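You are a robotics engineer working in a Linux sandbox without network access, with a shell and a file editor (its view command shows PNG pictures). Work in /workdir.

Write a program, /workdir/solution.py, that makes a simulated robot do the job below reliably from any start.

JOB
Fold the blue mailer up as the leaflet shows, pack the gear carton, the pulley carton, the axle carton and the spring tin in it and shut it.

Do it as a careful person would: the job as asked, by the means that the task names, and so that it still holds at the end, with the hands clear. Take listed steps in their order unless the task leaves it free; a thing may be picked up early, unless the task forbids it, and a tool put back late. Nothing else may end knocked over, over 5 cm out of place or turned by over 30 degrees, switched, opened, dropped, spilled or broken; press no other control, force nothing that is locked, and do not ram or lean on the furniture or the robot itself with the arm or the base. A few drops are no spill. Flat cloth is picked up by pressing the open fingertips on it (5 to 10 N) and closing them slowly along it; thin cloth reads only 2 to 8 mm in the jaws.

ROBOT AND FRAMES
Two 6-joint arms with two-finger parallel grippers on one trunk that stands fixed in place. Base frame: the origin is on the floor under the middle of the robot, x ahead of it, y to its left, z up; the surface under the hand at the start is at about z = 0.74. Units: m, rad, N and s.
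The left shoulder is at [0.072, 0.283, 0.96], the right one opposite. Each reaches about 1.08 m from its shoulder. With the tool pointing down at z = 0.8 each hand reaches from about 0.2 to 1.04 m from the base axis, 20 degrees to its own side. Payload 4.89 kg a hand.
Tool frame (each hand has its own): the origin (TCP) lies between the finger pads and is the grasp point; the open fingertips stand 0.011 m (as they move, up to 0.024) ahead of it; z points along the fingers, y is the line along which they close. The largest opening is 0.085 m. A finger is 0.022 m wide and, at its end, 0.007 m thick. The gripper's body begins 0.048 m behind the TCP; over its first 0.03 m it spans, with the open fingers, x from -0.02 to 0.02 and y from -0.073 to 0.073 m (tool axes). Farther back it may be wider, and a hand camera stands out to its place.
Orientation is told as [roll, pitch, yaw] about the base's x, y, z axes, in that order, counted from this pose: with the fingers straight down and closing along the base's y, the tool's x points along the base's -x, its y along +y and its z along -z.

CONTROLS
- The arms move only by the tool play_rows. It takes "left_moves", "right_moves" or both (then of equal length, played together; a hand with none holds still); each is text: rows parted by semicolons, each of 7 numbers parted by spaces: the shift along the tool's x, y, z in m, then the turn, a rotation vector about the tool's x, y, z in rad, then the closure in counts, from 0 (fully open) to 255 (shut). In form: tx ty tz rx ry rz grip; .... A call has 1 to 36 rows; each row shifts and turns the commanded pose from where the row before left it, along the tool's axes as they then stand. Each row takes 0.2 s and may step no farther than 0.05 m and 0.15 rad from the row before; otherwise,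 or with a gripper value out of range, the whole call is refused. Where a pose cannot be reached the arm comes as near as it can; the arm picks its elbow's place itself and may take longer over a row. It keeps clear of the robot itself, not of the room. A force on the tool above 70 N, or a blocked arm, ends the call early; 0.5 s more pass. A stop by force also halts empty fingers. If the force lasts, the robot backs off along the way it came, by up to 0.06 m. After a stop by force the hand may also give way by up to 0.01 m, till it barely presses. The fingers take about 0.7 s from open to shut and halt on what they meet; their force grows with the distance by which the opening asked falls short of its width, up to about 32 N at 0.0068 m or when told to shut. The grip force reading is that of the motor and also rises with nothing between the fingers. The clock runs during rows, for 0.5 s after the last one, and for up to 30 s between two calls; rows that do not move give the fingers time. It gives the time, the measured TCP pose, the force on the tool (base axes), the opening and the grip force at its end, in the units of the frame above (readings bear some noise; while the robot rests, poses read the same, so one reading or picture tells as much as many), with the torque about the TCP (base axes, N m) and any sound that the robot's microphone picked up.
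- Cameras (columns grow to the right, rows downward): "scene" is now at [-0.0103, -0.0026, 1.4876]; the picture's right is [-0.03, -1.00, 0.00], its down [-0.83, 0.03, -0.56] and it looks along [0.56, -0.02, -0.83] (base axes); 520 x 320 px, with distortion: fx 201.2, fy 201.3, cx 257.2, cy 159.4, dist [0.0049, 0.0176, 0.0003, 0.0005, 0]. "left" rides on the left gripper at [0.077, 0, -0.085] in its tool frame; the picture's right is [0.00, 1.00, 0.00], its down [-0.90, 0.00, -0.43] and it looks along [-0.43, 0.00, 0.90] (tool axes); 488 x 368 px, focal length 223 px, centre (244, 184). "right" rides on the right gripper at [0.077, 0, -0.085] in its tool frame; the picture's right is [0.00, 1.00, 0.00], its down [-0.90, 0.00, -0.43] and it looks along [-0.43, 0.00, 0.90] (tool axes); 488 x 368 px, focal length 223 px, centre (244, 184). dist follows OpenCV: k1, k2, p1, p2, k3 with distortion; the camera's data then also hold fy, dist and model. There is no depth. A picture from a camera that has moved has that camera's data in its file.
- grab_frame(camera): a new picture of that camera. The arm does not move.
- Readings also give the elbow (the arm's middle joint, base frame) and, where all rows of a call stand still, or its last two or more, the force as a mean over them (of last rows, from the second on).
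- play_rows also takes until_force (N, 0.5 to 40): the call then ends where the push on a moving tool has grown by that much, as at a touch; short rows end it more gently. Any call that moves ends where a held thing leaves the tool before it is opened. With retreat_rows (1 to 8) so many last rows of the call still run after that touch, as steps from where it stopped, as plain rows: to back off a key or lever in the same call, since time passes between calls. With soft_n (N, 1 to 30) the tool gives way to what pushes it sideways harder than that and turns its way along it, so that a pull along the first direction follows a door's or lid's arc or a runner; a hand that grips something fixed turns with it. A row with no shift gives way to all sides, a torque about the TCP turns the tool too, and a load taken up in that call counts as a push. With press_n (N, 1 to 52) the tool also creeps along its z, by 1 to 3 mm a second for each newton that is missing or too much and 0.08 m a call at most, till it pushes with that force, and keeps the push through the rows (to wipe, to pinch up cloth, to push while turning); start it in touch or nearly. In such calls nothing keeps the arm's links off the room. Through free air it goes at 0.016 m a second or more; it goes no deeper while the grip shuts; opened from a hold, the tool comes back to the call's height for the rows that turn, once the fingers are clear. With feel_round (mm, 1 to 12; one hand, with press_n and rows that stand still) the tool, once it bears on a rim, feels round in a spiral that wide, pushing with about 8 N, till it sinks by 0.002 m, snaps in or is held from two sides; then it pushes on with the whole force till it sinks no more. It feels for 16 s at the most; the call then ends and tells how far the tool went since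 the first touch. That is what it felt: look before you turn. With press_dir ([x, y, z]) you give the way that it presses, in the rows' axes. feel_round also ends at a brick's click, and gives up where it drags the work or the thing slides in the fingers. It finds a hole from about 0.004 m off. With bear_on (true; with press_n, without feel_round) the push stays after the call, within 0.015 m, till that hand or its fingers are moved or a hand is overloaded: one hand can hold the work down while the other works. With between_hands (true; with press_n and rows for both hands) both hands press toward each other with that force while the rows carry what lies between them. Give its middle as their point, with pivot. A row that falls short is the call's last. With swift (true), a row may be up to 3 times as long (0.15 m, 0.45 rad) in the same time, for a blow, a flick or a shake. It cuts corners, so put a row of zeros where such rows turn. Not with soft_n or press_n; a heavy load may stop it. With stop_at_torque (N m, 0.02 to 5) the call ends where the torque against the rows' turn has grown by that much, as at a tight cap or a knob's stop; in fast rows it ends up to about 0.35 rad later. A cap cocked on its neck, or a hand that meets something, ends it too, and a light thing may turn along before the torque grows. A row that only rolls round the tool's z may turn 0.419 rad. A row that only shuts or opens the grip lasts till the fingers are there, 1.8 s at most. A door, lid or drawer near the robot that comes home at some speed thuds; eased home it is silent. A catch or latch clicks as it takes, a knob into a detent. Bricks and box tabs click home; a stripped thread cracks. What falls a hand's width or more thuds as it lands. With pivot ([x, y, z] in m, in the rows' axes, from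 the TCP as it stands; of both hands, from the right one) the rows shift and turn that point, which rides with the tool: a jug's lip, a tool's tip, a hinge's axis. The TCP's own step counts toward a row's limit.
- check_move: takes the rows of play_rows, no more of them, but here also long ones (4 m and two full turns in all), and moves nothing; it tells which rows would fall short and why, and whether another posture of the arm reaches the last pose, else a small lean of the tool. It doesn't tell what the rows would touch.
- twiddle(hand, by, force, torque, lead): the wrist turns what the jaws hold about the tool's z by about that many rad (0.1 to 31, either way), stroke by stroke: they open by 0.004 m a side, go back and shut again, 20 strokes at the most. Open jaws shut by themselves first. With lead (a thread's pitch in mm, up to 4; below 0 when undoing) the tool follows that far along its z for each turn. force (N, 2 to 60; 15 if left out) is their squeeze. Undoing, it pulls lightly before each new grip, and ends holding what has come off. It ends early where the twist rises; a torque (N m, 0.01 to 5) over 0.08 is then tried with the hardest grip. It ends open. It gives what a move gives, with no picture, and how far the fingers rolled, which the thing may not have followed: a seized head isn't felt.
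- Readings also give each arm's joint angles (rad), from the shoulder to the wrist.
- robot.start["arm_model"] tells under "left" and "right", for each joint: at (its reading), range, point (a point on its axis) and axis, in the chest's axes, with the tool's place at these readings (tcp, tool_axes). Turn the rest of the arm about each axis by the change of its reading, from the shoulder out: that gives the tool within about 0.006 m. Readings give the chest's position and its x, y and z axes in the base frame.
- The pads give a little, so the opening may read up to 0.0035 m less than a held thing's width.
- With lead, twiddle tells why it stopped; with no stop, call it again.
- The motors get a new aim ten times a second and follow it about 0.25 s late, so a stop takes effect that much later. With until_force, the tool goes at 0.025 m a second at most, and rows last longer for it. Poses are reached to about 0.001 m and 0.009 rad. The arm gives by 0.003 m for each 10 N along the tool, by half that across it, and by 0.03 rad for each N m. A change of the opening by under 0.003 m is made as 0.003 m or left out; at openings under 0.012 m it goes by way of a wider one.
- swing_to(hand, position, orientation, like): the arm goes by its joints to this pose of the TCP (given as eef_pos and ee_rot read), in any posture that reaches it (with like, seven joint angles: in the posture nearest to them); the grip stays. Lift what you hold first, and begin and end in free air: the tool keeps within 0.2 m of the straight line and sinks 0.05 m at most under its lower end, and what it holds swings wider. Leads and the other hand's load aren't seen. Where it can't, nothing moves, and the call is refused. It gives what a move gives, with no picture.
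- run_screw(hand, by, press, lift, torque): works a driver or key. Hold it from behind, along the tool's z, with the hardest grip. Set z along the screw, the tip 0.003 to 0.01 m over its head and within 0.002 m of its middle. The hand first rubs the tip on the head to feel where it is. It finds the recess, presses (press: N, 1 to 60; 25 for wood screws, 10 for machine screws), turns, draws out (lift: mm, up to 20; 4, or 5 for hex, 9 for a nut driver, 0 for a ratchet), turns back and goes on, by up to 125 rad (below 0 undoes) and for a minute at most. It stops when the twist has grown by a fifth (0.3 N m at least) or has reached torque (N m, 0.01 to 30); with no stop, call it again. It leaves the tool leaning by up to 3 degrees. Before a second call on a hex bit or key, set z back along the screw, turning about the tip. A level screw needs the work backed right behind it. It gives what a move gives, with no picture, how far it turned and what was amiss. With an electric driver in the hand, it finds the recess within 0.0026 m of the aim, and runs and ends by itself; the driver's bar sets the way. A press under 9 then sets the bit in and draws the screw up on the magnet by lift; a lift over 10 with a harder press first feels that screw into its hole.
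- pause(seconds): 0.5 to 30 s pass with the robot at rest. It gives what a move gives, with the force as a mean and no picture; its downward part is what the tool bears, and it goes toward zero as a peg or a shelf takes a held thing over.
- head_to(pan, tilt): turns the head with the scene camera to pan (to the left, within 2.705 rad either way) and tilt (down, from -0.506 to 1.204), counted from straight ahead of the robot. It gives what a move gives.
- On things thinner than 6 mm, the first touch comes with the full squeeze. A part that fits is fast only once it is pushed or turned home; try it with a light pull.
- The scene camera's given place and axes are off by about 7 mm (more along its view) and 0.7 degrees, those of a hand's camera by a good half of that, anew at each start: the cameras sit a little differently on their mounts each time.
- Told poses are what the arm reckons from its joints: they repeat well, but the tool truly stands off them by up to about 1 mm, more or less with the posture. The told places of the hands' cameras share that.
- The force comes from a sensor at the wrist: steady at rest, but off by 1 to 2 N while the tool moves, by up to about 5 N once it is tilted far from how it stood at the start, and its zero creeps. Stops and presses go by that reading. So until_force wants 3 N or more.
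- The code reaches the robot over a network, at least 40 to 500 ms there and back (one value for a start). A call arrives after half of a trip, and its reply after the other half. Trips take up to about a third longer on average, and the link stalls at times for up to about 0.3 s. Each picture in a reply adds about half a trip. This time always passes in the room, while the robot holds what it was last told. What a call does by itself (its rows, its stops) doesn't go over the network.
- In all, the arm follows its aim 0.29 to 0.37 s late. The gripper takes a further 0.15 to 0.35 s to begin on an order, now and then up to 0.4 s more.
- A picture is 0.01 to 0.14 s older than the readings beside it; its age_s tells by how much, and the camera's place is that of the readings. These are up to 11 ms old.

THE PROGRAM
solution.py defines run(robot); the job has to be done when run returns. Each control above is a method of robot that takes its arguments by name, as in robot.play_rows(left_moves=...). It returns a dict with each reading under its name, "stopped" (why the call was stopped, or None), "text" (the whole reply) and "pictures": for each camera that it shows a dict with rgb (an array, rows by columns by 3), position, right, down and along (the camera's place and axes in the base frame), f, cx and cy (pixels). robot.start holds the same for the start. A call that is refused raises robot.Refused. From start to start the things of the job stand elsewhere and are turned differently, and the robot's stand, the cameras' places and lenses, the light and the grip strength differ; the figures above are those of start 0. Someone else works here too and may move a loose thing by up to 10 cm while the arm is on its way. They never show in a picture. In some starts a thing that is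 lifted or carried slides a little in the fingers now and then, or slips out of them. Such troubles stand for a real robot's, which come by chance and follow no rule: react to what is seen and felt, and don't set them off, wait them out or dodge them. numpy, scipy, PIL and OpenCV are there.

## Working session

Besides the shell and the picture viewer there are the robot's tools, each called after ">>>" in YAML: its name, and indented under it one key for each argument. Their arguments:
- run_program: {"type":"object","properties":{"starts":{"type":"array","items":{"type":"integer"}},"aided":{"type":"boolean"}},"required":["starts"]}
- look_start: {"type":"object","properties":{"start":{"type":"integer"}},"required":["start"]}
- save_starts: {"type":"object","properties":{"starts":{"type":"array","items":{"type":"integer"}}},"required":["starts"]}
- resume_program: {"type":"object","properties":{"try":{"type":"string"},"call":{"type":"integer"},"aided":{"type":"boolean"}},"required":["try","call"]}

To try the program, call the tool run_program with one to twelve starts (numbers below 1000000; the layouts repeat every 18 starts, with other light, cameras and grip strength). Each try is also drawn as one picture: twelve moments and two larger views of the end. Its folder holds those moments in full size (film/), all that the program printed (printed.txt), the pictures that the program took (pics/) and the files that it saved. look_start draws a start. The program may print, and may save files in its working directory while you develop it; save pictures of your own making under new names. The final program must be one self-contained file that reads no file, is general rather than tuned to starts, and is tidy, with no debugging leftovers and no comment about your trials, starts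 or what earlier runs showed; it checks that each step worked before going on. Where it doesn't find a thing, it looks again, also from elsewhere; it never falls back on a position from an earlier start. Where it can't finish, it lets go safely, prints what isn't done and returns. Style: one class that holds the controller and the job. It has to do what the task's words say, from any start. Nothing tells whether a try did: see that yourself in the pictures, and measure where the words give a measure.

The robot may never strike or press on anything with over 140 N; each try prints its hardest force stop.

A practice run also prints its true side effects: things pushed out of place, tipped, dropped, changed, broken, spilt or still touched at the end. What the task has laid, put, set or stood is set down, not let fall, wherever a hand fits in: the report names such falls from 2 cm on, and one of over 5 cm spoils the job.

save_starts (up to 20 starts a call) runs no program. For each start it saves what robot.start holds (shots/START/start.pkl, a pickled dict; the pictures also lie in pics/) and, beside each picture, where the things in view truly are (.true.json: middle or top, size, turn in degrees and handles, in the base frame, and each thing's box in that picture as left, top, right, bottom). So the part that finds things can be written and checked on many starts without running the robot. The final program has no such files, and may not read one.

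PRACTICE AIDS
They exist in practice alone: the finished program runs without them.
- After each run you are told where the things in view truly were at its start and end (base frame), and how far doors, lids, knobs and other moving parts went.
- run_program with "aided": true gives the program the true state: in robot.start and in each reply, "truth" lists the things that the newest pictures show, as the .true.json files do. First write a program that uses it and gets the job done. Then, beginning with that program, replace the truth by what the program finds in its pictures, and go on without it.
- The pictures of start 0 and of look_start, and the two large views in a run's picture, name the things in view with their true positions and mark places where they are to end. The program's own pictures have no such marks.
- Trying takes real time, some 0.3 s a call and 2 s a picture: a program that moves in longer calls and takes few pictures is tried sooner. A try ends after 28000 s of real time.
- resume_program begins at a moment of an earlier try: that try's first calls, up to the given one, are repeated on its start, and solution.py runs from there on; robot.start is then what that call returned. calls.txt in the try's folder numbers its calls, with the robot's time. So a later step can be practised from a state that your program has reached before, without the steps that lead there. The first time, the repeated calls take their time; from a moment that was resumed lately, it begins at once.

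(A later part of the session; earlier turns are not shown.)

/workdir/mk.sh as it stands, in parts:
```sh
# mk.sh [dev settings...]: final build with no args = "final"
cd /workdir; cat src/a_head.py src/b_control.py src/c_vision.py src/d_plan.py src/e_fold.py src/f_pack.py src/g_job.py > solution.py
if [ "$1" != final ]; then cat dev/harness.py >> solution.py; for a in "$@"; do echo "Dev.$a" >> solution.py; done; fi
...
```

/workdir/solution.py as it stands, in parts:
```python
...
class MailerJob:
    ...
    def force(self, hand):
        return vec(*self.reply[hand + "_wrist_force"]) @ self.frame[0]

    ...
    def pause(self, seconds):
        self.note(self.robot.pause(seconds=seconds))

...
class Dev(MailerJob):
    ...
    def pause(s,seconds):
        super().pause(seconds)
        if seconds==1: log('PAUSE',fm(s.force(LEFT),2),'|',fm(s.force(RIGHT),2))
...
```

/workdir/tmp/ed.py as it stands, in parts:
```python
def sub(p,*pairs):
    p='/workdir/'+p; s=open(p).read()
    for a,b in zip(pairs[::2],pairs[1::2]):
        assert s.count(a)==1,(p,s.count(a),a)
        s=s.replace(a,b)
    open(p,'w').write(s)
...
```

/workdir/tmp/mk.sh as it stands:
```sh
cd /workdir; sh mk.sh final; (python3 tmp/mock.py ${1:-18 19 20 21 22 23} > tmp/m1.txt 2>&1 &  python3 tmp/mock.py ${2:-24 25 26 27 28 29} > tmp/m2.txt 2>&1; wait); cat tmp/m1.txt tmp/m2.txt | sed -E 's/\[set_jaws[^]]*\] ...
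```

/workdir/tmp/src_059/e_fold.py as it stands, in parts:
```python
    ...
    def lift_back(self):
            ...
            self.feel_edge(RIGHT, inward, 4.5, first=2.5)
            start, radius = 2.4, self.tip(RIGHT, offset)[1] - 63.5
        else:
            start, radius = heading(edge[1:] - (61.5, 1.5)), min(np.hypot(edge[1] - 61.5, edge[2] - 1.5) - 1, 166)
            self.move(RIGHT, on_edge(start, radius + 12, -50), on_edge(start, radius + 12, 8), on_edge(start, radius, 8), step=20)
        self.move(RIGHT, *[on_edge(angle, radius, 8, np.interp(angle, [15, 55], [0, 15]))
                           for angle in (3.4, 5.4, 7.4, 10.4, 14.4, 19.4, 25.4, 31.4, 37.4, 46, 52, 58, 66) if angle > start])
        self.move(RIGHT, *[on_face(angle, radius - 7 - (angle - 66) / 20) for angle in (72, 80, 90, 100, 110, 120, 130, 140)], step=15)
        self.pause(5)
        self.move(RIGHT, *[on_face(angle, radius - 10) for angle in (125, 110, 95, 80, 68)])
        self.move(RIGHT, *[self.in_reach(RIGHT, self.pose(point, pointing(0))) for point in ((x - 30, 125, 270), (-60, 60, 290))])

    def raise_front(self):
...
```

```bash
cd /workdir; grep -B16 -m1 "did not stay" runs/059_start160/log.txt | cut -c1-150; grep -A12 -m1 "did not stay" runs/059_start160/log.txt | grep TRK | cut -c1-150; echo; grep -B3 -A12 -m1 "did not stay" runs/059_start165/log.txt | grep -E "TRK|PRINT" | cut -c1-220; echo; for d in runs/059_*; do echo $d $(grep -c "BAD" $d/log.txt) $(grep -c LOST $d/log.txt) $(grep -E "touch_down L" $d/log.txt | tail -1 | cut -c1-60); done
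```

```text
#74 bear_down L -177.5 -0.1 7.2 e 1.1 -0.0 -2.4 F -3 -1 41 w74 o -1 0 1 
TRK #77 0.2s sh0.74 @ 605 -155 -49 err 0.4 0.5 0.1 back=68 lid=15?  
#78 raise_front R -85.0 -139.9 119.6 e 0.0 0.6 -0.4 F -0 0 0 w0 o -3 -1 45 
#79 land R -84.7 -135.9 24.8 e 0.3 -0.3 -0.2 F -0 0 1 w0 o -3 -2 46 
#80 touch_down R -84.2 -135.1 -0.3 e 0.8 0.5 5.7 F -1 0 0 w0 o -3 -1 46 
#81 feel_edge R -84.2 -130.6 -0.5 e 0.8 -0.1 0.3 F -0 -4 2 w0 o -3 -1 46 
#82 feel_edge R -84.2 -130.0 -0.4 e 0.8 -2.5 0.4 F -1 -11 4 w0 o -3 -1 45 
#83 feel_edge R -84.2 -129.9 -0.4 e 0.8 -3.4 0.4 F -1 -12 4 w0 o -3 -1 45 
#84 feel_edge R -84.1 -129.5 -0.4 e 0.9 -3.7 0.4 F 1 -14 5 w0 o -3 -1 45 
#85 raise_front R -82.8 -115.9 34.6 e 2.1 -3.5 0.6 F 3 -14 5 w0 o -3 0 45 
#86 raise_front R -84.4 -135.5 1.2 e 0.6 0.0 -0.0 F -0 -0 1 w0 o -3 -0 45 
#87 raise_front R -84.4 -107.4 38.5 e 0.6 -1.1 -0.7 F 0 -5 -1 w0 o -2 0 45 
#88 raise_front R -70.3 -22.3 28.9 e -0.3 -4.4 11.4 F -6 -22 29 w0 o -1 1 44 
#90 raise_front R -84.3 -104.9 129.4 e 0.7 0.6 -0.6 F -0 -0 -1 w0 o -1 1 44 
#91 perch R 171.4 -69.8 199.4 e 1.4 0.2 -0.7 F -1 0 1 w85 o -2 0 45 
TRK #94 0.9s sh0.68 @ 609 -151 -48 err 0.2 0.6 0.2 front=90(-20) back=68 lid=15? lfe=-24(+12) rfe=-24(+7) BAD front,lfe,rfe 
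PRINT Mishap in raising the front wall: the fold did not stay.
TRK #104 0.9s sh0.61 @ 610 -151 -48 err 0.6 1.3 0.2 front=90? back=68? lid=15? lfe=-24 rfe=-24  

TRK #440 0.8s sh0.54 @ 578 -134 -58 err 0.3 1.4 0.2 front=90 back=90(-2) lid=-4(+3) lfe=90(+2) lbe=91? low=92? lr=92? liw=87 lw=52? rfe=90(+2) rbe=90? row=90(+3) rr=93 riw=86 rw=93(+2)  
PRINT Mishap in folding the left wing: the fold did not stay.
TRK #450 0.9s sh0.54 @ 579 -135 -58 err 1.3 -0.2 0.2 front=89? back=89? lid=-4(+3) lfe=90(+2) lbe=91? low=90 lr=92 liw=87 lw=93 rfe=90(+2) rbe=90? row=90(+3) rr=93 riw=86 rw=93(+2)  

runs/059_start156 0 0 #625 touch_down L 0.1 -45.5 61.0 e 0.1 -0.6 1.0 F -1 1 2 w0
runs/059_start157 4 0 #668 touch_down L 0.5 -46.1 61.6 e 0.5 -1.1 1.6 F -1 0 4 w0
runs/059_start158 4 0 #635 touch_down L 0.1 -45.8 61.4 e 0.1 -0.8 1.4 F 0 0 3 w0 o
runs/059_start159 5 0 #629 touch_down L 0.2 -45.6 61.9 e 0.2 -0.6 1.9 F 1 -0 3 w0
runs/059_start160 1 0 #633 touch_down L -0.3 -45.8 61.2 e -0.3 -0.9 1.2 F -0 -1 5
runs/059_start161 1 0 #723 touch_down L 0.3 -47.2 61.6 e 0.3 -2.1 1.6 F -1 -1 3 w0
runs/059_start162 4 0 #607 touch_down L 1.1 -46.6 61.1 e 1.0 -1.5 1.1 F -1 -3 4 w0
runs/059_start163 3 0 #773 touch_down L 0.2 -45.6 61.6 e 0.1 -0.6 1.6 F -1 -3 4 w0
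runs/059_start164 18 0 #573 touch_down L 0.3 -46.0 62.1 e 0.3 -1.1 2.1 F 1 -1 6 w0
runs/059_start165 0 0 #644 touch_down L 0.8 -45.3 62.1 e 0.7 -0.3 2.1 F -1 -1 7 w0
runs/059_start166 12 0 #548 touch_down L -0.0 -45.5 61.0 e -0.1 -0.5 1.0 F 0 1 4 w0
runs/059_start167 2 0 #823 touch_down L 0.1 -45.7 60.7 e 0.1 -0.6 0.7 F 0 -5 4 w0
```

```bash
cd /workdir; cat src/f_pack.py; sed -n 1,200p src/a_head.py
```

```text
    # ---------------------------------------------------------------- the items

    def item_place(self, name):
        """The item's middle in the mailer frame."""
        return self.to_mailer(vec(*self.items[name][:2], self.state["z"]))

    def in_mailer(self, name):
        return name in self.items and (abs(self.item_place(name)[:2]) < (100, 60)).all()

    def loose_items(self):
        return [name for name in self.items if not self.in_mailer(name)]

    def see_item(self, name, views, half):
        """Updates the item's place if the views show it near where it was; says whether they do."""
        height = ITEM_HEIGHT + CARD * self.in_mailer(name)
        place = self.spot_item(name, views, self.items[name], half, height) if name in self.items else None
        if place is not None:
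            self.items[name] = place
        return place is not None

    def search_item(self, name):
        """Looks all over the table for an item, from above each part of it in turn."""
        self.park_both()
        last = self.items.get(name, self.to_base(vec(-280, 0, 0)))
        for target, swing in ((last, 0), (last, 70), (self.frame[1], 0), (self.to_base(vec(-260, -150, 0)), -40),
                              (self.to_base(vec(-260, 170, 0)), 40), (self.to_base(vec(260, 0, 0)), 0)):
            target = vec(*target[:2], self.state["z"])
            hand = self.nearer_hand(target)
            self.move(hand, self.overhead(hand, target, 300, swing, 85), slack=np.inf)
            place = self.spot_item(name, self.look(hand, SCENE), target, 300)
            self.park(hand)
            if place is not None:
                self.items[name] = place
                return
        self.items[name] = vec(*self.to_base(vec(0, 110, 0))[:2], self.state["yaw"])
        raise RuntimeError(f"the {name} was not found, and may lie under the lid")

    def grips(self, name, any_way=False):
        """The ways to take an item that keep the hand off the mailer, the roomiest first, as (room, hand, azimuth, width)."""
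        def from_card(points, height):
            standing = card[card[:, 2] > self.state["z"] + height]
            return np.linalg.norm((standing[:, None] - points)[..., :2], axis=-1).min(initial=999)

        item, place, card = ITEMS[name], self.items[name], self.border_points(self.state)
        centre = vec(*place[:2], self.state["z"] + 27)
        clearance = np.minimum(self.from_items(set(ITEMS) - {name}), self.distances(self.table["taken"]))
        turns = range(0, 360, 20) if item.rounding else (0, 90, 180, 270) if any_way and item.length < 75 else (item.grip_turn, item.grip_turn + 180)
        ways = []
        for hand, angle in product(SIDE, turns):
            width, azimuth = item.length if angle % 180 == 0 else item.width, place[2] + angle + 90
            axes = pointing(azimuth)
            fingers = centre + np.outer((-1, 1), axes[:, 1]) * (width / 2 + 12)
            knuckles = centre + np.outer(range(-60, 61, 20), axes[:, 1])
            from_mailer = min(from_card(knuckles, 30) - 20, from_card(centre, 75) - 50, from_card(centre + 85 * axes[:, 0], 75) - 34)
            room = min(from_mailer, self.map_value(clearance, fingers).min() - 11, self.map_value(self.table["from tall"], knuckles).min() - 40,
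                       *(self.leeway(hand, centre + (0, 0, up), axes) - 10 for up in (0, 120)))
            preference = -abs(wrap(azimuth - heading(self.shoulder(hand) - centre))) / 60 - 7 * (hand == RIGHT)
            if from_mailer > 0 and room > -25:
                ways.append((min(room, 14) + preference, room, hand, azimuth, width))
        return [way[1:] for way in sorted(ways, reverse=True)]

    def grip_room(self, name, any_way=False):
        return next((room for room, *_ in self.grips(name, any_way)), -100)

    def pick(self, name, any_way=False):
        """Takes an item and lifts it; gives the hand and the width held."""
        def best_grip(hands):
            for _, *grip in self.grips(name, any_way):
                if grip[0] in hands:
                    return grip
            self.margin += 10
            raise RuntimeError(f"there is no room to take the {name}")

        def over(height):
            _, azimuth, width = best_grip([hand])
            tcp = vec(*self.items[name][:2], self.state["z"] + height + self.tip_length(width))
            return Pose(tcp, pointing(azimuth), min(width + 14, 85)), width

        hand = best_grip(SIDE)[0]
        if hand == RIGHT or self.item_place(name)[0] > -80:
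            self.park(HAND[-SIDE[hand]], self.items[name])
        pose = over(150)[0]
        self.move(hand, self.in_reach(hand, pose._replace(tcp=vec(*pose.tcp[:2], max(pose.tcp[2], self.goal[hand].tcp[2])))), pose)
        for height in (150, 90, 90, 90):
            before = self.items[name]
            if not self.see_item(name, self.look(hand, SCENE) if height > 100 else self.look(hand), 130):
                self.search_item(name)
                raise RuntimeError(f"the {name} was not where it had been")
            moved = np.linalg.norm(self.items[name][:2] - before[:2])
            if height < 100 and moved < 8:
                break
            self.move(hand, over(90)[0])
        pose, width = over(28)
        self.move(hand, pose)
        self.touch_down(hand, 25.5, 6)
        if self.goal[hand].tcp[2] > pose.tcp[2] - 19:
            raise RuntimeError(f"a finger came down on something beside the {name}")
        self.set_jaws(hand, width - 12, 6)
        if abs(self.opening(hand) - width + 2) > 5:
            raise RuntimeError(f"the jaws did not close on the {name}")
        return hand, width

    def carry(self, hand, name, width, stops, nudge=0.0):
        """Takes the held item through stops (point of the mailer frame, azimuth) and sets it down; failing that, takes it back."""
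        trail = [self.goal[hand]._replace(tcp=self.goal[hand].tcp + (0, 0, 20))]
        try:
            self.move(hand, trail[0], step=10)
            for point, azimuth in stops:
                self.move(hand, self.pose(point, pointing(azimuth), width)._replace(width=0), step=30 if point[2] > 40 else 14)
                if self.opening(hand) < 12:
                    raise RuntimeError(f"the {name} slipped out of the jaws")
                trail.append(self.goal[hand])
            if self.touch_down(hand, 30) > 19:
                raise RuntimeError(f"the {name} came down on something")
            self.shift(hand, (0, nudge, 0.3), step=5)
        except RuntimeError:
            if self.opening(hand) > 12:
                self.move(hand, *reversed(trail), step=20)
                self.touch_down(hand)
                self.release(hand, name, width)
            raise
        self.release(hand, name, width)

    def release(self, hand, name, width):
        self.items[name] = vec(*self.goal[hand].tcp[:2], heading(self.goal[hand].axes[:, 1]) + 90 * (width < ITEMS[name].length))
        self.set_jaws(hand, width + 7, 5)
        self.shift(hand, (0, 0, 90))

    def set_aside(self, name, from_work):
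        """Puts an item on a free spot of the table nearby; `from_work` maps the distance from what must stay free."""
        hand, width = self.pick(name, any_way=True)
        grid, axes, flat = self.table["grid"], self.goal[hand].axes, self.state["back"] < 30
        ways, from_taken = np.linspace(self.to_base(self.item_place(name)), grid, 7)[1:], self.distances(self.table["taken"])
        from_lid = (abs(self.to_mailer(ways)[..., :2] - (0, 95)) - (150, 45)).max(-1).min(0)
        room = np.min([self.from_items(set(ITEMS) - {name}) - 8, from_taken - 8, self.table["from edge"] + 12,
                       self.map_value(self.table["from tall"], ways).min(0) - 45, from_lid + 999 * flat]
                      + [45 + self.leeway(hand, grid + (0, 0, up), axes) for up in (25, 175)], axis=0)
        score = (np.minimum(np.minimum(room, from_work), 64) + 3 * np.minimum(room - 45, 0)
                 - np.linalg.norm(grid[..., :2] - self.items[name][:2], axis=-1) / 25)
        way, azimuth = ways.reshape(6, -1, 3)[:, score.argmax()], heading(axes[:, 0]) - self.state["yaw"]
        spot, height = self.to_mailer(way[-1]), (0, 0, 45 if flat and self.map_value(from_taken, way).min() > 65 else 105)
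        self.carry(hand, name, width, [(point, azimuth) for point in (self.item_place(name) + height, spot + height, spot + (0, 0, 20))])
        self.see_item(name, self.look(hand), 30)
        self.park(hand)

    def look_inside(self):
        """Measures the mailer and what lies in it from above; gives the items that it shows."""
        self.move(LEFT, self.pose((0, -15, 135), pointing(-90), 70))
        views = [view for view in self.locate() if view["camera"] == LEFT]
        return [name for name in ITEMS if self.in_mailer(name) and self.see_item(name, views, 35)]

    def push_item(self, name):
        """Pushes an item along the mailer's floor toward its slot, with the shut fingertips."""
        def clear_of_card(point):
            x = np.clip(point[0], -50, 52)
            return vec(x, np.clip(point[1], -36, 32 - 1.3 * max(abs(x) - 36, 0)), 8)

        axes, slot, place = pointing(-90), vec(*ITEMS[name].slot, 0), self.item_place(name)
        direction = np.sign(slot - place) * (abs(slot - place) == abs(slot - place).max())
        behind = place - np.arange(70)[:, None] * direction
        reach = (self.outside_item(name, self.items[name], self.to_base(behind))[0] < 0).sum() + abs(direction) @ (12, 11, 0)
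        start, end = clear_of_card(place - (reach + 7) * direction), clear_of_card(place + ((slot - place) @ direction - reach) * direction)
        self.move(LEFT, self.pose((*start[:2], 90), axes), rows=5)
        self.move(LEFT, self.pose((*start[:2], 32), axes), step=20)
        if self.touch_down(LEFT, 24) < 12:
            self.move(LEFT, self.pose(end, axes), step=6)
            self.shift(LEFT, -6 * direction)
            self.items[name][:2] += (self.frame[0] @ direction)[:2] * ((slot - place) @ direction)
        self.rise(LEFT, 90)

    def lay_in(self, name):
        item = ITEMS[name]
        if name not in self.items:
            self.search_item(name)
        for _ in range(2):
            if self.grip_room(name) < 2:
                crowd = [other for other in self.loose_items() if np.linalg.norm((self.items[other] - self.items[name])[:2]) < 95]
                self.set_aside(max(crowd, key=lambda other: min(self.grip_room(other, any_way=True), 2) + (other == name)),
                               self.needed_room(self.no_slide(), [self.stages()["packing"]]) - 20)
        hand, width = self.pick(name)
        start, (x, y) = self.item_place(name), item.drop
        beside = np.copysign(190, start[0])
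        lifted = [start + (0, 0, 105)] + [(beside, start[1], 105)] * bool(abs(start[0]) < 190 and start[1] > 0)
        points = [(beside, -15, 105)] * bool(start[1] > -70) + [(x, min(y, -15), 105), (x, y, 95), (x, y, 26)]
        self.carry(hand, name, width, [*[(point, heading(self.goal[hand].axes[:, 0]) - self.state["yaw"]) for point in lifted],
                                       *[(point, SIDE[hand] * item.grip_turn - 90) for point in points]], item.nudge)
        if hand == RIGHT:
            self.perch(RIGHT)
            self.perch(LEFT)

    def pack(self, name):
        """Lays an item in the mailer and pushes it to its slot."""
        if self.stage != "packing":
            self.take_hold("packing")
        if not self.in_mailer(name):
            self.lay_in(name)
        for pushes_left in (3, 2, 1, 0):
            if name not in self.look_inside():
                self.perch(LEFT)
                self.search_item(name)
                raise RuntimeError(f"the {name} is not where it was laid")
            if not pushes_left or abs(self.item_place(name)[:2] - ITEMS[name].slot).max() < 7:
                break
            self.push_item(name)
        self.perch(LEFT)

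    def check_contents(self):
        """Packs anew whatever the mailer does not show in its slot."""
        seen = self.look_inside()
        self.perch(LEFT)
        for name, item in ITEMS.items():
            if name not in seen or abs(self.item_place(name)[:2] - item.slot).max() > 10:
                self.pack(name)
"""Folds the blue mailer, packs the three cartons and the tin in it and shuts it.

Lengths are millimetres, angles degrees and forces newtons. The mailer frame has its origin on the
table under the middle of the mailer's floor, x to the right, y toward the lid and z up. A side is
-1 (left) or +1 (right). One hand holds the card while the other folds it.
"""
import re
from collections import namedtuple
from functools import partial
from itertools import permutations, product

import cv2
import numpy as np
from scipy import ndimage
from scipy.spatial import ConvexHull
from scipy.spatial.transform import Rotation

LEFT, RIGHT, SCENE = "left", "right", "scene"
HAND = {-1: LEFT, 1: RIGHT}
SIDE = {LEFT: -1, RIGHT: 1}
POINTING_DOWN = np.diag([-1.0, 1.0, -1.0])
CARD = 3.0
CELL = 5.0
TRIES = 8

Pose = namedtuple("Pose", "tcp axes width")
Fit = namedtuple("Fit", "state share score")
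Stage = namedtuple("Stage", "poses landings shade", defaults=([], []))
Item = namedtuple("Item", "length width rounding grip_turn drop nudge slot")

# In packing order. The hand cannot reach the walls with a carton in it, so each is set down at
# `drop`, slid by `nudge` toward the lid, let go and pushed to `slot`. `grip_turn` is the angle from
# its length to the line of the jaws.
ITEMS = {
    "gear carton": Item(70, 48, 0, 0, (-15, 12), 15, (-51, 27)),
    "pulley carton": Item(60, 44, 0, 0, (-15, -28), 6.5, (-54, -21.5)),
    "axle carton": Item(80, 26, 0, 90, (42, 2), 0, (42, 37)),
    "spring tin": Item(52, 52, 26, 0, (26, -13), 0, (26, -13)),
}
ITEM_HEIGHT = 18.0


def vec(*values):
    return np.array(values, float)


def sin(angle):
    return np.sin(np.radians(angle))


def cos(angle):
    return np.cos(np.radians(angle))


def heading(direction):
    return np.degrees(np.arctan2(direction[1], direction[0]))


def wrap(angle):
    return (angle + 180) % 360 - 180


def unit(vectors):
    return vectors / (np.linalg.norm(vectors, axis=-1, keepdims=True) + 1e-12)


def turn(x=0.0, y=0.0, z=0.0):
    """The rotation matrix of a rotation vector."""
    return cv2.Rodrigues(np.radians(vec(x, y, z)))[0]


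def pointing(azimuth, lean_x=0.0, lean_y=0.0):
    """Tool axes: fingers down, the camera's side toward the azimuth, the wrist leaning toward +x and +y."""
    return turn(x=-lean_y) @ turn(y=lean_x) @ turn(z=azimuth + 180) @ POINTING_DOWN


def cut_panels():
    """The blank: name -> (parent, point on the crease, axis of the crease, outline)."""
    def mirrored(half):
        return half + [(-x, y) for x, y in reversed(half)]

    panels = {"floor": (None, None, None, mirrored([(108, -61.5), (108, 61.5)]))}
    for end, name in ((-1, "front"), (1, "back")):
        panels[name] = ("floor", (0, 61.5 * end), (end, 0), mirrored([(105, 61.5 * end), (105, 124.5 * end)]))
    panels["lid"] = ("back", (0, 124.5), (1, 0), mirrored([(97, 124.5), (97, 244.2)]))
    panels["tuck"] = ("lid", (0, 244.2), (1, 0), mirrored([(92.5, 244.2), (92.5, 278), (90, 288), (81, 297.5), (71, 300.5)]))
    for side, hand in HAND.items():
        def add(name, parent, half):
            outline = [(side * x, y) for x, y in half]
            panels[f"{hand} {name}"] = (parent, (outline[0][0], 0), (0, -side), outline)

        def strip(near, far, near_half, far_half):
            return [(near, -near_half), (far, -far_half), (far, far_half), (near, near_half)]

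        for end, name in ((-1, "front"), (1, "back")):
            ear = [(105, 64.5), (162.2, 65), (162.2, 106), (138, 119.6), (105, 122.3)]
            add(f"{name} ear", name, [(x, y * end) for x, y in ear])
        add("outer wall", "floor", strip(108, 171.3, 62.5, 62.5))
        add("rim", f"{hand} outer wall", strip(171.3, 178.2, 58.3, 58.3))
        add("inner wall", f"{hand} rim", strip(178.2, 238.5, 58.3, 55.3))
        add("wing", "lid", [(97, 125), (111, 129.7), (123, 138.5), (138, 156), (150.7, 177), (150.7, 218), (97, 237.3)])
    return panels


PANELS = cut_panels()
CREASES = [name for name in PANELS if name != "floor"]
```

```bash
cd /workdir; python3 - <<'E'
exec(open('/workdir/tmp/ed.py').read())
sub('src/e_fold.py',"""        self.pause(5)
        self.pause(1)
        bearing = self.force(hand)
""","""        self.pause(1.5)
        bearing = self.force(hand)
        self.pause(4.5)
""")
E
diff -r src tmp/src_059; cp -r src tmp/src_060; sh mk.sh final; grep -nE "pickle|open\(|truth|Dev|TODO" solution.py; wc -l solution.py; python3 -m pyflakes solution.py 2>&1 | head
```

```text
diff -r src/e_fold.py tmp/src_059/e_fold.py
218c218,219
<         self.pause(1.5)
---
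>         self.pause(5)
>         self.pause(1)
220d220
<         self.pause(4.5)
built
1670 solution.py
python3.13: No module named pyflakes
```

>>> run_program:
  starts: [168,169,170,171,172,173,174,175,176,177,178,179]

```text
start 168: the program ran to its end; ended at 1221 s after 616 calls; force stops 0; side effects: none; picture: runs/060_start168/film.png
truly, at the start (base frame, m): blue mailer middle [0.597, -0.092, 0.741], turned -38.0 degrees; gear carton middle [0.358, 0.093, 0.749], turned -126.0 degrees; blue mailer inside top [0.6, -0.089, 0.743], turned -38.0 degrees; pulley carton middle [0.321, 0.189, 0.749], turned 115.0 degrees; axle carton middle [0.438, 0.172, 0.748], turned -32.0 degrees; spring tin middle [0.53, 0.19, 0.749], turned 15.0 degrees; blue mailer front wall middle [0.541, -0.165, 0.741], turned to 0.0 degrees (shut 90.0, open 0.0); blue mailer left front ear middle [0.437, -0.084, 0.741], turned to -0.0 degrees (shut 90.0, open 0.0); blue mailer left outer wall middle [0.486, -0.007, 0.741], turned to 0.0 degrees (shut 90.0, open 0.0); blue mailer back wall middle [0.654, -0.018, 0.741], turned to -0.0 degrees (shut 90.0, open 0.0); blue mailer left wall top middle [0.459, 0.015, 0.741], turned to 0.0 degrees (shut 90.0, open 0.0); leaflet middle [0.891, 0.233, 0.873], turned -45.0 degrees; blue mailer right front ear middle [0.646, -0.245, 0.741], turned to -0.0 degrees (shut 90.0, open 0.0); blue mailer left back ear middle [0.548, 0.061, 0.741], turned to 0.0 degrees (shut 90.0, open 0.0); blue mailer right outer wall middle [0.708, -0.177, 0.741], turned to 0.0 degrees (shut 90.0, open 0.0); blue mailer left inner wall middle [0.432, 0.036, 0.741], turned to 0.0 degrees (shut 90.0, open 0.0)
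truly, at the end (base frame, m): blue mailer left wall top middle [0.509, -0.057, 0.804], turned to 92.2 degrees (shut 90.0, open 0.0); blue mailer right wall top middle [0.674, -0.188, 0.804], turned to 93.3 degrees (shut 90.0, open 0.0); blue mailer left lid wing middle [0.517, -0.062, 0.779], turned to 92.3 degrees (shut 90.0, open 0.0); blue mailer left outer wall middle [0.507, -0.054, 0.773], turned to 89.6 degrees (shut 90.0, open 0.0); blue mailer right lid wing middle [0.667, -0.181, 0.779], turned to 92.7 degrees (shut 90.0, open 0.0); blue mailer right outer wall middle [0.677, -0.19, 0.773], turned to 89.6 degrees (shut 90.0, open 0.0); blue mailer left inner wall middle [0.512, -0.059, 0.773], turned to 87.1 degrees (shut 90.0, open 0.0); blue mailer right inner wall middle [0.671, -0.185, 0.773], turned to 86.1 degrees (shut 90.0, open 0.0); red magnet middle [0.784, -0.367, 0.759], turned -45.0 degrees; blue mailer lid middle [0.592, -0.121, 0.802], turned to 91.5 degrees (shut 90.0, open 0.0); blue mailer front wall middle [0.553, -0.17, 0.773], turned to 89.5 degrees (shut 90.0, open 0.0); steel yoke ring middle [0.866, -0.301, 0.756], turned 135.0 degrees; blue magnet middle [0.837, -0.42, 0.759], turned -45.0 degrees; blue mailer back wall middle [0.63, -0.074, 0.773], turned to 90.7 degrees (shut 90.0, open 0.0); brown bearing bridge middle [0.979, -0.244, 0.744], turned -45.0 degrees; motor foot middle [0.983, -0.417, 0.786], turned -45.0 degrees
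truly, parts that move: blue mailer front wall turns from 90 (shut) to 0 (open) degrees: 0 at the start, 0 to 154.4 on the way, 89.5 at the end; blue mailer left front ear turns from 90 (shut) to 0 (open) degrees: -0 at the start, -51.1 to 151.3 on the way, 89.5 at the end; blue mailer left outer wall turns from 90 (shut) to 0 (open) degrees: 0 at the start, -3.6 to 90.4 on the way, 89.6 at the end; blue mailer back wall turns from 90 (shut) to 0 (open) degrees: -0 at the start, -0.4 to 151.8 on the way, 90.7 at the end; blue mailer left wall top turns from 90 (shut) to 0 (open) degrees: 0 at the start, -1.6 to 98.5 on the way, 92.2 at the end; blue mailer right front ear turns from 90 (shut) to 0 (open) degrees: -0 at the start, -51.1 to 152.8 on the way, 89.5 at the end; blue mailer left back ear turns from 90 (shut) to 0 (open) degrees: 0 at the start, -42.5 to 148.9 on the way, 89.6 at the end; blue mailer right outer wall turns from 90 (shut) to 0 (open) degrees: 0 at the start, 0 to 90.4 on the way, 89.6 at the end
Mishap in packing the pulley carton: the jaws did not close on the pulley carton.
The mailer is folded, packed and shut.

start 169: the program ran to its end; ended at 965 s after 544 calls; force stops 0; side effects: none; picture: runs/060_start169/film.png
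truly, at the start (base frame, m): blue mailer middle [0.441, -0.196, 0.741], turned -86.0 degrees; gear carton middle [0.317, 0.055, 0.749], turned -71.0 degrees; blue mailer inside top [0.445, -0.196, 0.743], turned -86.0 degrees; pulley carton middle [0.58, 0.05, 0.749], turned -77.0 degrees; axle carton middle [0.583, 0.148, 0.748], turned 13.0 degrees; spring tin middle [0.661, 0.052, 0.749], turned -34.0 degrees; blue mailer right lid wing middle [0.634, -0.303, 0.741], turned to 0.0 degrees (shut 90.0, open 0.0); blue mailer left lid wing middle [0.617, -0.063, 0.741], turned to 0.0 degrees (shut 90.0, open 0.0); blue mailer right back ear middle [0.541, -0.322, 0.741], turned to 0.0 degrees (shut 90.0, open 0.0); leaflet middle [0.849, -0.205, 0.873], turned -90.0 degrees; blue mailer left back ear middle [0.523, -0.058, 0.741], turned to 0.0 degrees (shut 90.0, open 0.0); blue mailer left inner wall middle [0.426, 0.012, 0.741], turned to 0.0 degrees (shut 90.0, open 0.0); door lever middle [0.972, 0.362, 1.021], turned to -0.0 degrees (shut 0.0, open 40.0); blue mailer right inner wall middle [0.455, -0.405, 0.741], turned to 0.0 degrees (shut 90.0, open 0.0); blue mailer right wall top middle [0.453, -0.371, 0.741], turned to 0.0 degrees (shut 90.0, open 0.0); blue mailer lid middle [0.625, -0.183, 0.741], turned to -0.0 degrees (shut 90.0, open 0.0)
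truly, at the end (base frame, m): blue mailer left wall top middle [0.438, -0.053, 0.804], turned to 92.3 degrees (shut 90.0, open 0.0); blue mailer right wall top middle [0.453, -0.262, 0.804], turned to 93.3 degrees (shut 90.0, open 0.0); blue mailer left lid wing middle [0.439, -0.062, 0.779], turned to 93.2 degrees (shut 90.0, open 0.0); blue mailer left outer wall middle [0.437, -0.049, 0.773], turned to 89.6 degrees (shut 90.0, open 0.0); blue mailer right outer wall middle [0.453, -0.266, 0.773], turned to 89.6 degrees (shut 90.0, open 0.0); blue mailer right lid wing middle [0.453, -0.253, 0.779], turned to 94.2 degrees (shut 90.0, open 0.0); blue mailer left inner wall middle [0.438, -0.056, 0.773], turned to 87.0 degrees (shut 90.0, open 0.0); blue mailer right inner wall middle [0.453, -0.259, 0.773], turned to 86.0 degrees (shut 90.0, open 0.0); blue mailer lid middle [0.446, -0.158, 0.802], turned to 91.5 degrees (shut 90.0, open 0.0); blue mailer front wall middle [0.384, -0.162, 0.773], turned to 89.3 degrees (shut 90.0, open 0.0); blue mailer back wall middle [0.506, -0.153, 0.773], turned to 90.7 degrees (shut 90.0, open 0.0); red magnet middle [0.345, -0.564, 0.759], turned -90.0 degrees; steel yoke ring middle [0.45, -0.575, 0.756], turned 90.0 degrees; blue magnet middle [0.345, -0.639, 0.759], turned -90.0 degrees; brown bearing bridge middle [0.57, -0.615, 0.744], turned -90.0 degrees
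truly, parts that move: blue mailer right lid wing turns from 90 (shut) to 0 (open) degrees: 0 at the start, -0.7 to 158.3 on the way, 94.2 at the end; blue mailer left lid wing turns from 90 (shut) to 0 (open) degrees: 0 at the start, -0.8 to 156.8 on the way, 93.2 at the end; blue mailer right back ear turns from 90 (shut) to 0 (open) degrees: 0 at the start, -18.8 to 149.7 on the way, 89.5 at the end; blue mailer left back ear turns from 90 (shut) to 0 (open) degrees: 0 at the start, -44 to 148.9 on the way, 89.6 at the end; blue mailer left inner wall turns from 90 (shut) to 0 (open) degrees: 0 at the start, 0 to 109.7 on the way, 87 at the end; door lever turns from 0 (shut) to 40 (open) degrees: -0 at the start, -0 to -0 on the way, -0 at the end; blue mailer right inner wall turns from 90 (shut) to 0 (open) degrees: 0 at the start, 0 to 109.9 on the way, 86 at the end; blue mailer right wall top turns from 90 (shut) to 0 (open) degrees: 0 at the start, 0 to 99.5 on the way, 93.3 at the end
The mailer is folded, packed and shut.

start 170: the program ran to its end; ended at 1190 s after 631 calls; force stops 0; side effects: none; picture: runs/060_start170/film.png
truly, at the start (base frame, m): blue mailer middle [0.39, -0.136, 0.741], turned -113.0 degrees; gear carton middle [0.251, 0.169, 0.749], turned 71.0 degrees; blue mailer inside top [0.394, -0.138, 0.743], turned -113.0 degrees; pulley carton middle [0.673, 0.103, 0.749], turned 31.0 degrees; axle carton middle [0.564, 0.102, 0.748], turned 127.0 degrees; spring tin middle [0.371, 0.161, 0.749], turned -112.0 degrees; leaflet middle [0.792, -0.182, 0.873], turned -90.0 degrees; blue mailer tuck flap middle [0.641, -0.243, 0.741], turned to -0.0 degrees (shut 90.0, open 0.0); blue mailer lid middle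 [0.56, -0.208, 0.741], turned to -0.0 degrees (shut 90.0, open 0.0); blue mailer right lid wing middle [0.514, -0.32, 0.741], turned to 0.0 degrees (shut 90.0, open 0.0); blue mailer left lid wing middle [0.608, -0.098, 0.741], turned to 0.0 degrees (shut 90.0, open 0.0); blue mailer back wall middle [0.476, -0.173, 0.741], turned to -0.0 degrees (shut 90.0, open 0.0); blue mailer right back ear middle [0.423, -0.294, 0.741], turned to 0.0 degrees (shut 90.0, open 0.0); blue mailer left inner wall middle [0.472, 0.056, 0.741], turned to 0.0 degrees (shut 90.0, open 0.0); blue mailer left back ear middle [0.526, -0.05, 0.741], turned to 0.0 degrees (shut 90.0, open 0.0); blue mailer left wall top middle [0.458, 0.025, 0.741], turned to 0.0 degrees (shut 90.0, open 0.0)
truly, at the end (base frame, m): blue mailer middle [0.459, -0.133, 0.741], turned -92.0 degrees; gear carton middle [0.251, 0.169, 0.749], turned 71.0 degrees; blue mailer inside top [0.463, -0.133, 0.743], turned -92.0 degrees; pulley carton middle [0.673, 0.103, 0.749], turned 31.0 degrees; axle carton middle [0.564, 0.102, 0.748], turned 127.0 degrees; spring tin middle [0.371, 0.161, 0.749], turned -112.0 degrees; blue mailer right lid wing middle [0.525, -0.256, 0.865], turned to -0.1 degrees (shut 90.0, open 0.0); blue mailer tuck flap middle [0.54, -0.136, 0.951], turned to -0.0 degrees (shut 90.0, open 0.0); blue mailer lid middle [0.528, -0.135, 0.864], turned to -7.2 degrees (shut 90.0, open 0.0); blue mailer right inner wall middle [0.454, -0.301, 0.806], turned to 1.5 degrees (shut 90.0, open 0.0); blue mailer left lid wing middle [0.532, -0.015, 0.865], turned to -0.2 degrees (shut 90.0, open 0.0); blue mailer left wall top middle [0.462, -0.028, 0.804], turned to 92.1 degrees (shut 90.0, open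 0.0); blue mailer left front ear middle [0.428, -0.027, 0.772], turned to 89.5 degrees (shut 90.0, open 0.0); blue mailer right front ear middle [0.421, -0.24, 0.772], turned to 83.3 degrees (shut 90.0, open 0.0); blue mailer right back ear middle [0.49, -0.242, 0.772], turned to 83.3 degrees (shut 90.0, open 0.0); blue mailer left inner wall middle [0.462, -0.032, 0.773], turned to 87.3 degrees (shut 90.0, open 0.0)
truly, parts that move: blue mailer tuck flap turns from 90 (shut) to 0 (open) degrees: -0 at the start, -0 to -0 on the way, -0 at the end; blue mailer lid turns from 90 (shut) to 0 (open) degrees: -0 at the start, -26.5 to 30.6 on the way, -7.2 at the end; blue mailer right lid wing turns from 90 (shut) to 0 (open) degrees: 0 at the start, -0.4 to 0.4 on the way, -0.1 at the end; blue mailer left lid wing turns from 90 (shut) to 0 (open) degrees: 0 at the start, -0.6 to 6 on the way, -0.2 at the end; blue mailer back wall turns from 90 (shut) to 0 (open) degrees: -0 at the start, -1.5 to 152.5 on the way, 89.8 at the end; blue mailer right back ear turns from 90 (shut) to 0 (open) degrees: 0 at the start, -19.6 to 148.2 on the way, 83.3 at the end; blue mailer left inner wall turns from 90 (shut) to 0 (open) degrees: 0 at the start, 0 to 100.7 on the way, 87.3 at the end; blue mailer left back ear turns from 90 (shut) to 0 (open) degrees: 0 at the start, -45 to 151 on the way, 89.5 at the end
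Mishap in rolling the right wall: the right inner wall jams.
Mishap in rolling the right wall: the right inner wall jams.
Mishap in rolling the right wall: the right inner wall jams.
Mishap in rolling the right wall: the right inner wall jams.
Mishap in rolling the right wall: the right inner wall jams.
Mishap in rolling the right wall: the tabs of the right wall did not click home.
Mishap in rolling the right wall: the tabs of the right wall did not click home.
Mishap in rolling the right wall: the tabs of the right wall did not click home.
Giving up: rolling the right wall did not work
Not done: rolling the right wall, folding the right wing, folding the left wing, creasing the tuck flap, packing the gear carton, packing the pulley carton, packing the axle carton, packing the spring tin, checking the contents, shutting the lid

start 171: the program ran to its end; ended at 1246 s after 650 calls; force stops 0; side effects: none; picture: runs/060_start171/film.png
truly, at the start (base frame, m): blue mailer middle [0.582, -0.135, 0.741], turned -65.0 degrees; gear carton middle [0.333, 0.046, 0.749], turned -19.0 degrees; blue mailer inside top [0.585, -0.133, 0.743], turned -65.0 degrees; pulley carton middle [0.377, 0.149, 0.749], turned -41.0 degrees; axle carton middle [0.468, 0.167, 0.748], turned -50.0 degrees; spring tin middle [0.54, 0.229, 0.749], turned 123.0 degrees; blue mailer front wall middle [0.498, -0.174, 0.741], turned to 0.0 degrees (shut 90.0, open 0.0); blue mailer right front ear middle [0.555, -0.293, 0.741], turned to -0.0 degrees (shut 90.0, open 0.0); blue mailer right outer wall middle [0.641, -0.261, 0.741], turned to 0.0 degrees (shut 90.0, open 0.0); blue mailer left front ear middle [0.442, -0.054, 0.741], turned to -0.0 degrees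 (shut 90.0, open 0.0); blue mailer back wall middle [0.666, -0.095, 0.741], turned to -0.0 degrees (shut 90.0, open 0.0); blue mailer right wall top middle [0.656, -0.293, 0.741], turned to 0.0 degrees (shut 90.0, open 0.0); blue mailer left outer wall middle [0.522, -0.008, 0.741], turned to 0.0 degrees (shut 90.0, open 0.0); blue mailer right back ear middle [0.721, -0.215, 0.741], turned to 0.0 degrees (shut 90.0, open 0.0); blue mailer right inner wall middle [0.671, -0.324, 0.741], turned to 0.0 degrees (shut 90.0, open 0.0); blue mailer left wall top middle [0.507, 0.024, 0.741], turned to 0.0 degrees (shut 90.0, open 0.0)
truly, at the end (base frame, m): blue mailer left wall top middle [0.514, -0.044, 0.804], turned to 93.2 degrees (shut 90.0, open 0.0); blue mailer right wall top middle [0.648, -0.207, 0.804], turned to 92.3 degrees (shut 90.0, open 0.0); blue mailer left lid wing middle [0.52, -0.05, 0.779], turned to 89.0 degrees (shut 90.0, open 0.0); blue mailer left outer wall middle [0.512, -0.042, 0.773], turned to 89.6 degrees (shut 90.0, open 0.0); blue mailer right lid wing middle [0.642, -0.2, 0.779], turned to 92.8 degrees (shut 90.0, open 0.0); blue mailer right outer wall middle [0.65, -0.21, 0.773], turned to 89.6 degrees (shut 90.0, open 0.0); blue mailer left inner wall middle [0.517, -0.047, 0.773], turned to 86.1 degrees (shut 90.0, open 0.0); blue mailer right inner wall middle [0.645, -0.204, 0.773], turned to 87.0 degrees (shut 90.0, open 0.0); blue mailer lid middle [0.582, -0.125, 0.802], turned to 91.5 degrees (shut 90.0, open 0.0); blue mailer front wall middle [0.533, -0.165, 0.773], turned to 89.6 degrees (shut 90.0, open 0.0); blue mailer back wall middle [0.628, -0.087, 0.773], turned to 90.7 degrees (shut 90.0, open 0.0); red magnet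 middle [0.82, -0.402, 0.759], turned -45.0 degrees; steel yoke ring middle [0.902, -0.336, 0.756], turned 135.0 degrees; brown bearing bridge middle [1.015, -0.279, 0.744], turned -45.0 degrees
truly, parts that move: blue mailer front wall turns from 90 (shut) to 0 (open) degrees: 0 at the start, 0 to 155.9 on the way, 89.6 at the end; blue mailer right front ear turns from 90 (shut) to 0 (open) degrees: -0 at the start, -56.3 to 151.1 on the way, 89.5 at the end; blue mailer right outer wall turns from 90 (shut) to 0 (open) degrees: 0 at the start, 0 to 90.4 on the way, 89.6 at the end; blue mailer left front ear turns from 90 (shut) to 0 (open) degrees: -0 at the start, -56.3 to 151.1 on the way, 89.5 at the end; blue mailer back wall turns from 90 (shut) to 0 (open) degrees: -0 at the start, -1.6 to 149.3 on the way, 90.7 at the end; blue mailer right wall top turns from 90 (shut) to 0 (open) degrees: 0 at the start, 0 to 99.5 on the way, 92.3 at the end; blue mailer left outer wall turns from 90 (shut) to 0 (open) degrees: 0 at the start, -3 to 90.4 on the way, 89.6 at the end; blue mailer right back ear turns from 90 (shut) to 0 (open) degrees: 0 at the start, -14.2 to 153.5 on the way, 89.5 at the end
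Mishap in folding the right wing: the fold did not stay.
Mishap in folding the right wing: the fold did not stay.
Mishap in packing the gear carton: the gear carton slipped out of the jaws.
The mailer is folded, packed and shut.

start 172: the program ran to its end; ended at 1262 s after 557 calls; force stops 0; side effects: none; picture: runs/060_start172/film.png
truly, at the start (base frame, m): blue mailer middle [0.585, -0.127, 0.741], turned -53.0 degrees; gear carton middle [0.314, -0.01, 0.749], turned 73.0 degrees; blue mailer inside top [0.589, -0.124, 0.743], turned -53.0 degrees; pulley carton middle [0.357, 0.105, 0.749], turned -82.0 degrees; axle carton middle [0.559, 0.129, 0.748], turned -146.0 degrees; spring tin middle [0.44, 0.225, 0.749], turned -146.0 degrees; blue mailer right front ear middle [0.593, -0.288, 0.741], turned to -0.0 degrees (shut 90.0, open 0.0); blue mailer right outer wall middle [0.671, -0.238, 0.741], turned to 0.0 degrees (shut 90.0, open 0.0); blue mailer right wall top middle [0.692, -0.266, 0.741], turned to 0.0 degrees (shut 90.0, open 0.0); blue mailer right inner wall middle [0.713, -0.293, 0.741], turned to 0.0 degrees (shut 90.0, open 0.0); blue mailer front wall middle [0.512, -0.183, 0.741], turned to 0.0 degrees (shut 90.0, open 0.0); leaflet middle [0.887, 0.172, 0.873], turned -45.0 degrees; blue mailer right back ear middle [0.739, -0.176, 0.741], turned to 0.0 degrees (shut 90.0, open 0.0); blue mailer left lid wing middle [0.66, 0.081, 0.741], turned to 0.0 degrees (shut 90.0, open 0.0); red magnet middle [0.784, -0.438, 0.759], turned -45.0 degrees; blue mailer back wall middle [0.659, -0.07, 0.741], turned to -0.0 degrees (shut 90.0, open 0.0)
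truly, at the end (base frame, m): blue mailer left wall top middle [0.511, -0.052, 0.804], turned to 93.2 degrees (shut 90.0, open 0.0); blue mailer right wall top middle [0.642, -0.216, 0.804], turned to 92.1 degrees (shut 90.0, open 0.0); blue mailer left lid wing middle [0.518, -0.059, 0.779], turned to 93.2 degrees (shut 90.0, open 0.0); blue mailer left outer wall middle [0.509, -0.049, 0.773], turned to 89.6 degrees (shut 90.0, open 0.0); blue mailer right lid wing middle [0.637, -0.209, 0.779], turned to 92.5 degrees (shut 90.0, open 0.0); blue mailer right outer wall middle [0.644, -0.219, 0.773], turned to 89.6 degrees (shut 90.0, open 0.0); blue mailer left inner wall middle [0.514, -0.055, 0.773], turned to 86.1 degrees (shut 90.0, open 0.0); blue mailer right inner wall middle [0.64, -0.213, 0.773], turned to 87.2 degrees (shut 90.0, open 0.0); blue mailer lid middle [0.577, -0.133, 0.802], turned to 91.5 degrees (shut 90.0, open 0.0); blue mailer front wall middle [0.528, -0.172, 0.773], turned to 89.5 degrees (shut 90.0, open 0.0); red magnet middle [0.784, -0.438, 0.759], turned -45.0 degrees; blue mailer back wall middle [0.625, -0.096, 0.773], turned to 90.7 degrees (shut 90.0, open 0.0); steel yoke ring middle [0.866, -0.371, 0.756], turned 135.0 degrees; brown bearing bridge middle [0.979, -0.315, 0.744], turned -45.0 degrees; motor foot middle [0.983, -0.488, 0.786], turned -45.0 degrees
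truly, parts that move: blue mailer right front ear turns from 90 (shut) to 0 (open) degrees: -0 at the start, -50.9 to 149.9 on the way, 89.5 at the end; blue mailer right outer wall turns from 90 (shut) to 0 (open) degrees: 0 at the start, 0 to 90.4 on the way, 89.6 at the end; blue mailer right wall top turns from 90 (shut) to 0 (open) degrees: 0 at the start, 0 to 99.1 on the way, 92.1 at the end; blue mailer right inner wall turns from 90 (shut) to 0 (open) degrees: 0 at the start, 0 to 108.3 on the way, 87.2 at the end; blue mailer front wall turns from 90 (shut) to 0 (open) degrees: 0 at the start, 0 to 154.3 on the way, 89.5 at the end; blue mailer right back ear turns from 90 (shut) to 0 (open) degrees: 0 at the start, -17.8 to 149.7 on the way, 89.5 at the end; blue mailer left lid wing turns from 90 (shut) to 0 (open) degrees: 0 at the start, -0.8 to 156.4 on the way, 93.2 at the end; blue mailer back wall turns from 90 (shut) to 0 (open) degrees: -0 at the start, -1.7 to 151.2 on the way, 90.7 at the end
Mishap in raising the front wall: the fold did not stay.
The mailer is folded, packed and shut.

start 173: the program ran to its end; ended at 1251 s after 640 calls; force stops 0; side effects: none; picture: runs/060_start173/film.png
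truly, at the start (base frame, m): blue mailer middle [0.632, -0.073, 0.741], turned -40.0 degrees; gear carton middle [0.374, 0.087, 0.749], turned -47.0 degrees; blue mailer inside top [0.634, -0.07, 0.743], turned -40.0 degrees; pulley carton middle [0.473, 0.188, 0.749], turned 21.0 degrees; axle carton middle [0.578, 0.215, 0.748], turned 90.0 degrees; spring tin middle [0.63, 0.304, 0.749], turned -99.0 degrees; blue mailer front wall middle [0.572, -0.145, 0.741], turned to 0.0 degrees (shut 90.0, open 0.0); blue mailer right front ear middle [0.674, -0.229, 0.741], turned to -0.0 degrees (shut 90.0, open 0.0); blue mailer right outer wall middle [0.739, -0.163, 0.741], turned to 0.0 degrees (shut 90.0, open 0.0); blue mailer back wall middle [0.691, -0.002, 0.741], turned to -0.0 degrees (shut 90.0, open 0.0); blue mailer left front ear middle [0.471, -0.059, 0.741], turned to -0.0 degrees (shut 90.0, open 0.0); blue mailer left outer wall middle [0.524, 0.016, 0.741], turned to 0.0 degrees (shut 90.0, open 0.0); blue mailer right wall top middle [0.766, -0.185, 0.741], turned to 0.0 degrees (shut 90.0, open 0.0); blue mailer left lid wing middle [0.658, 0.146, 0.741], turned to 0.0 degrees (shut 90.0, open 0.0); blue mailer right back ear middle [0.792, -0.088, 0.741], turned to 0.0 degrees (shut 90.0, open 0.0); blue mailer left wall top middle [0.497, 0.039, 0.741], turned to 0.0 degrees (shut 90.0, open 0.0)
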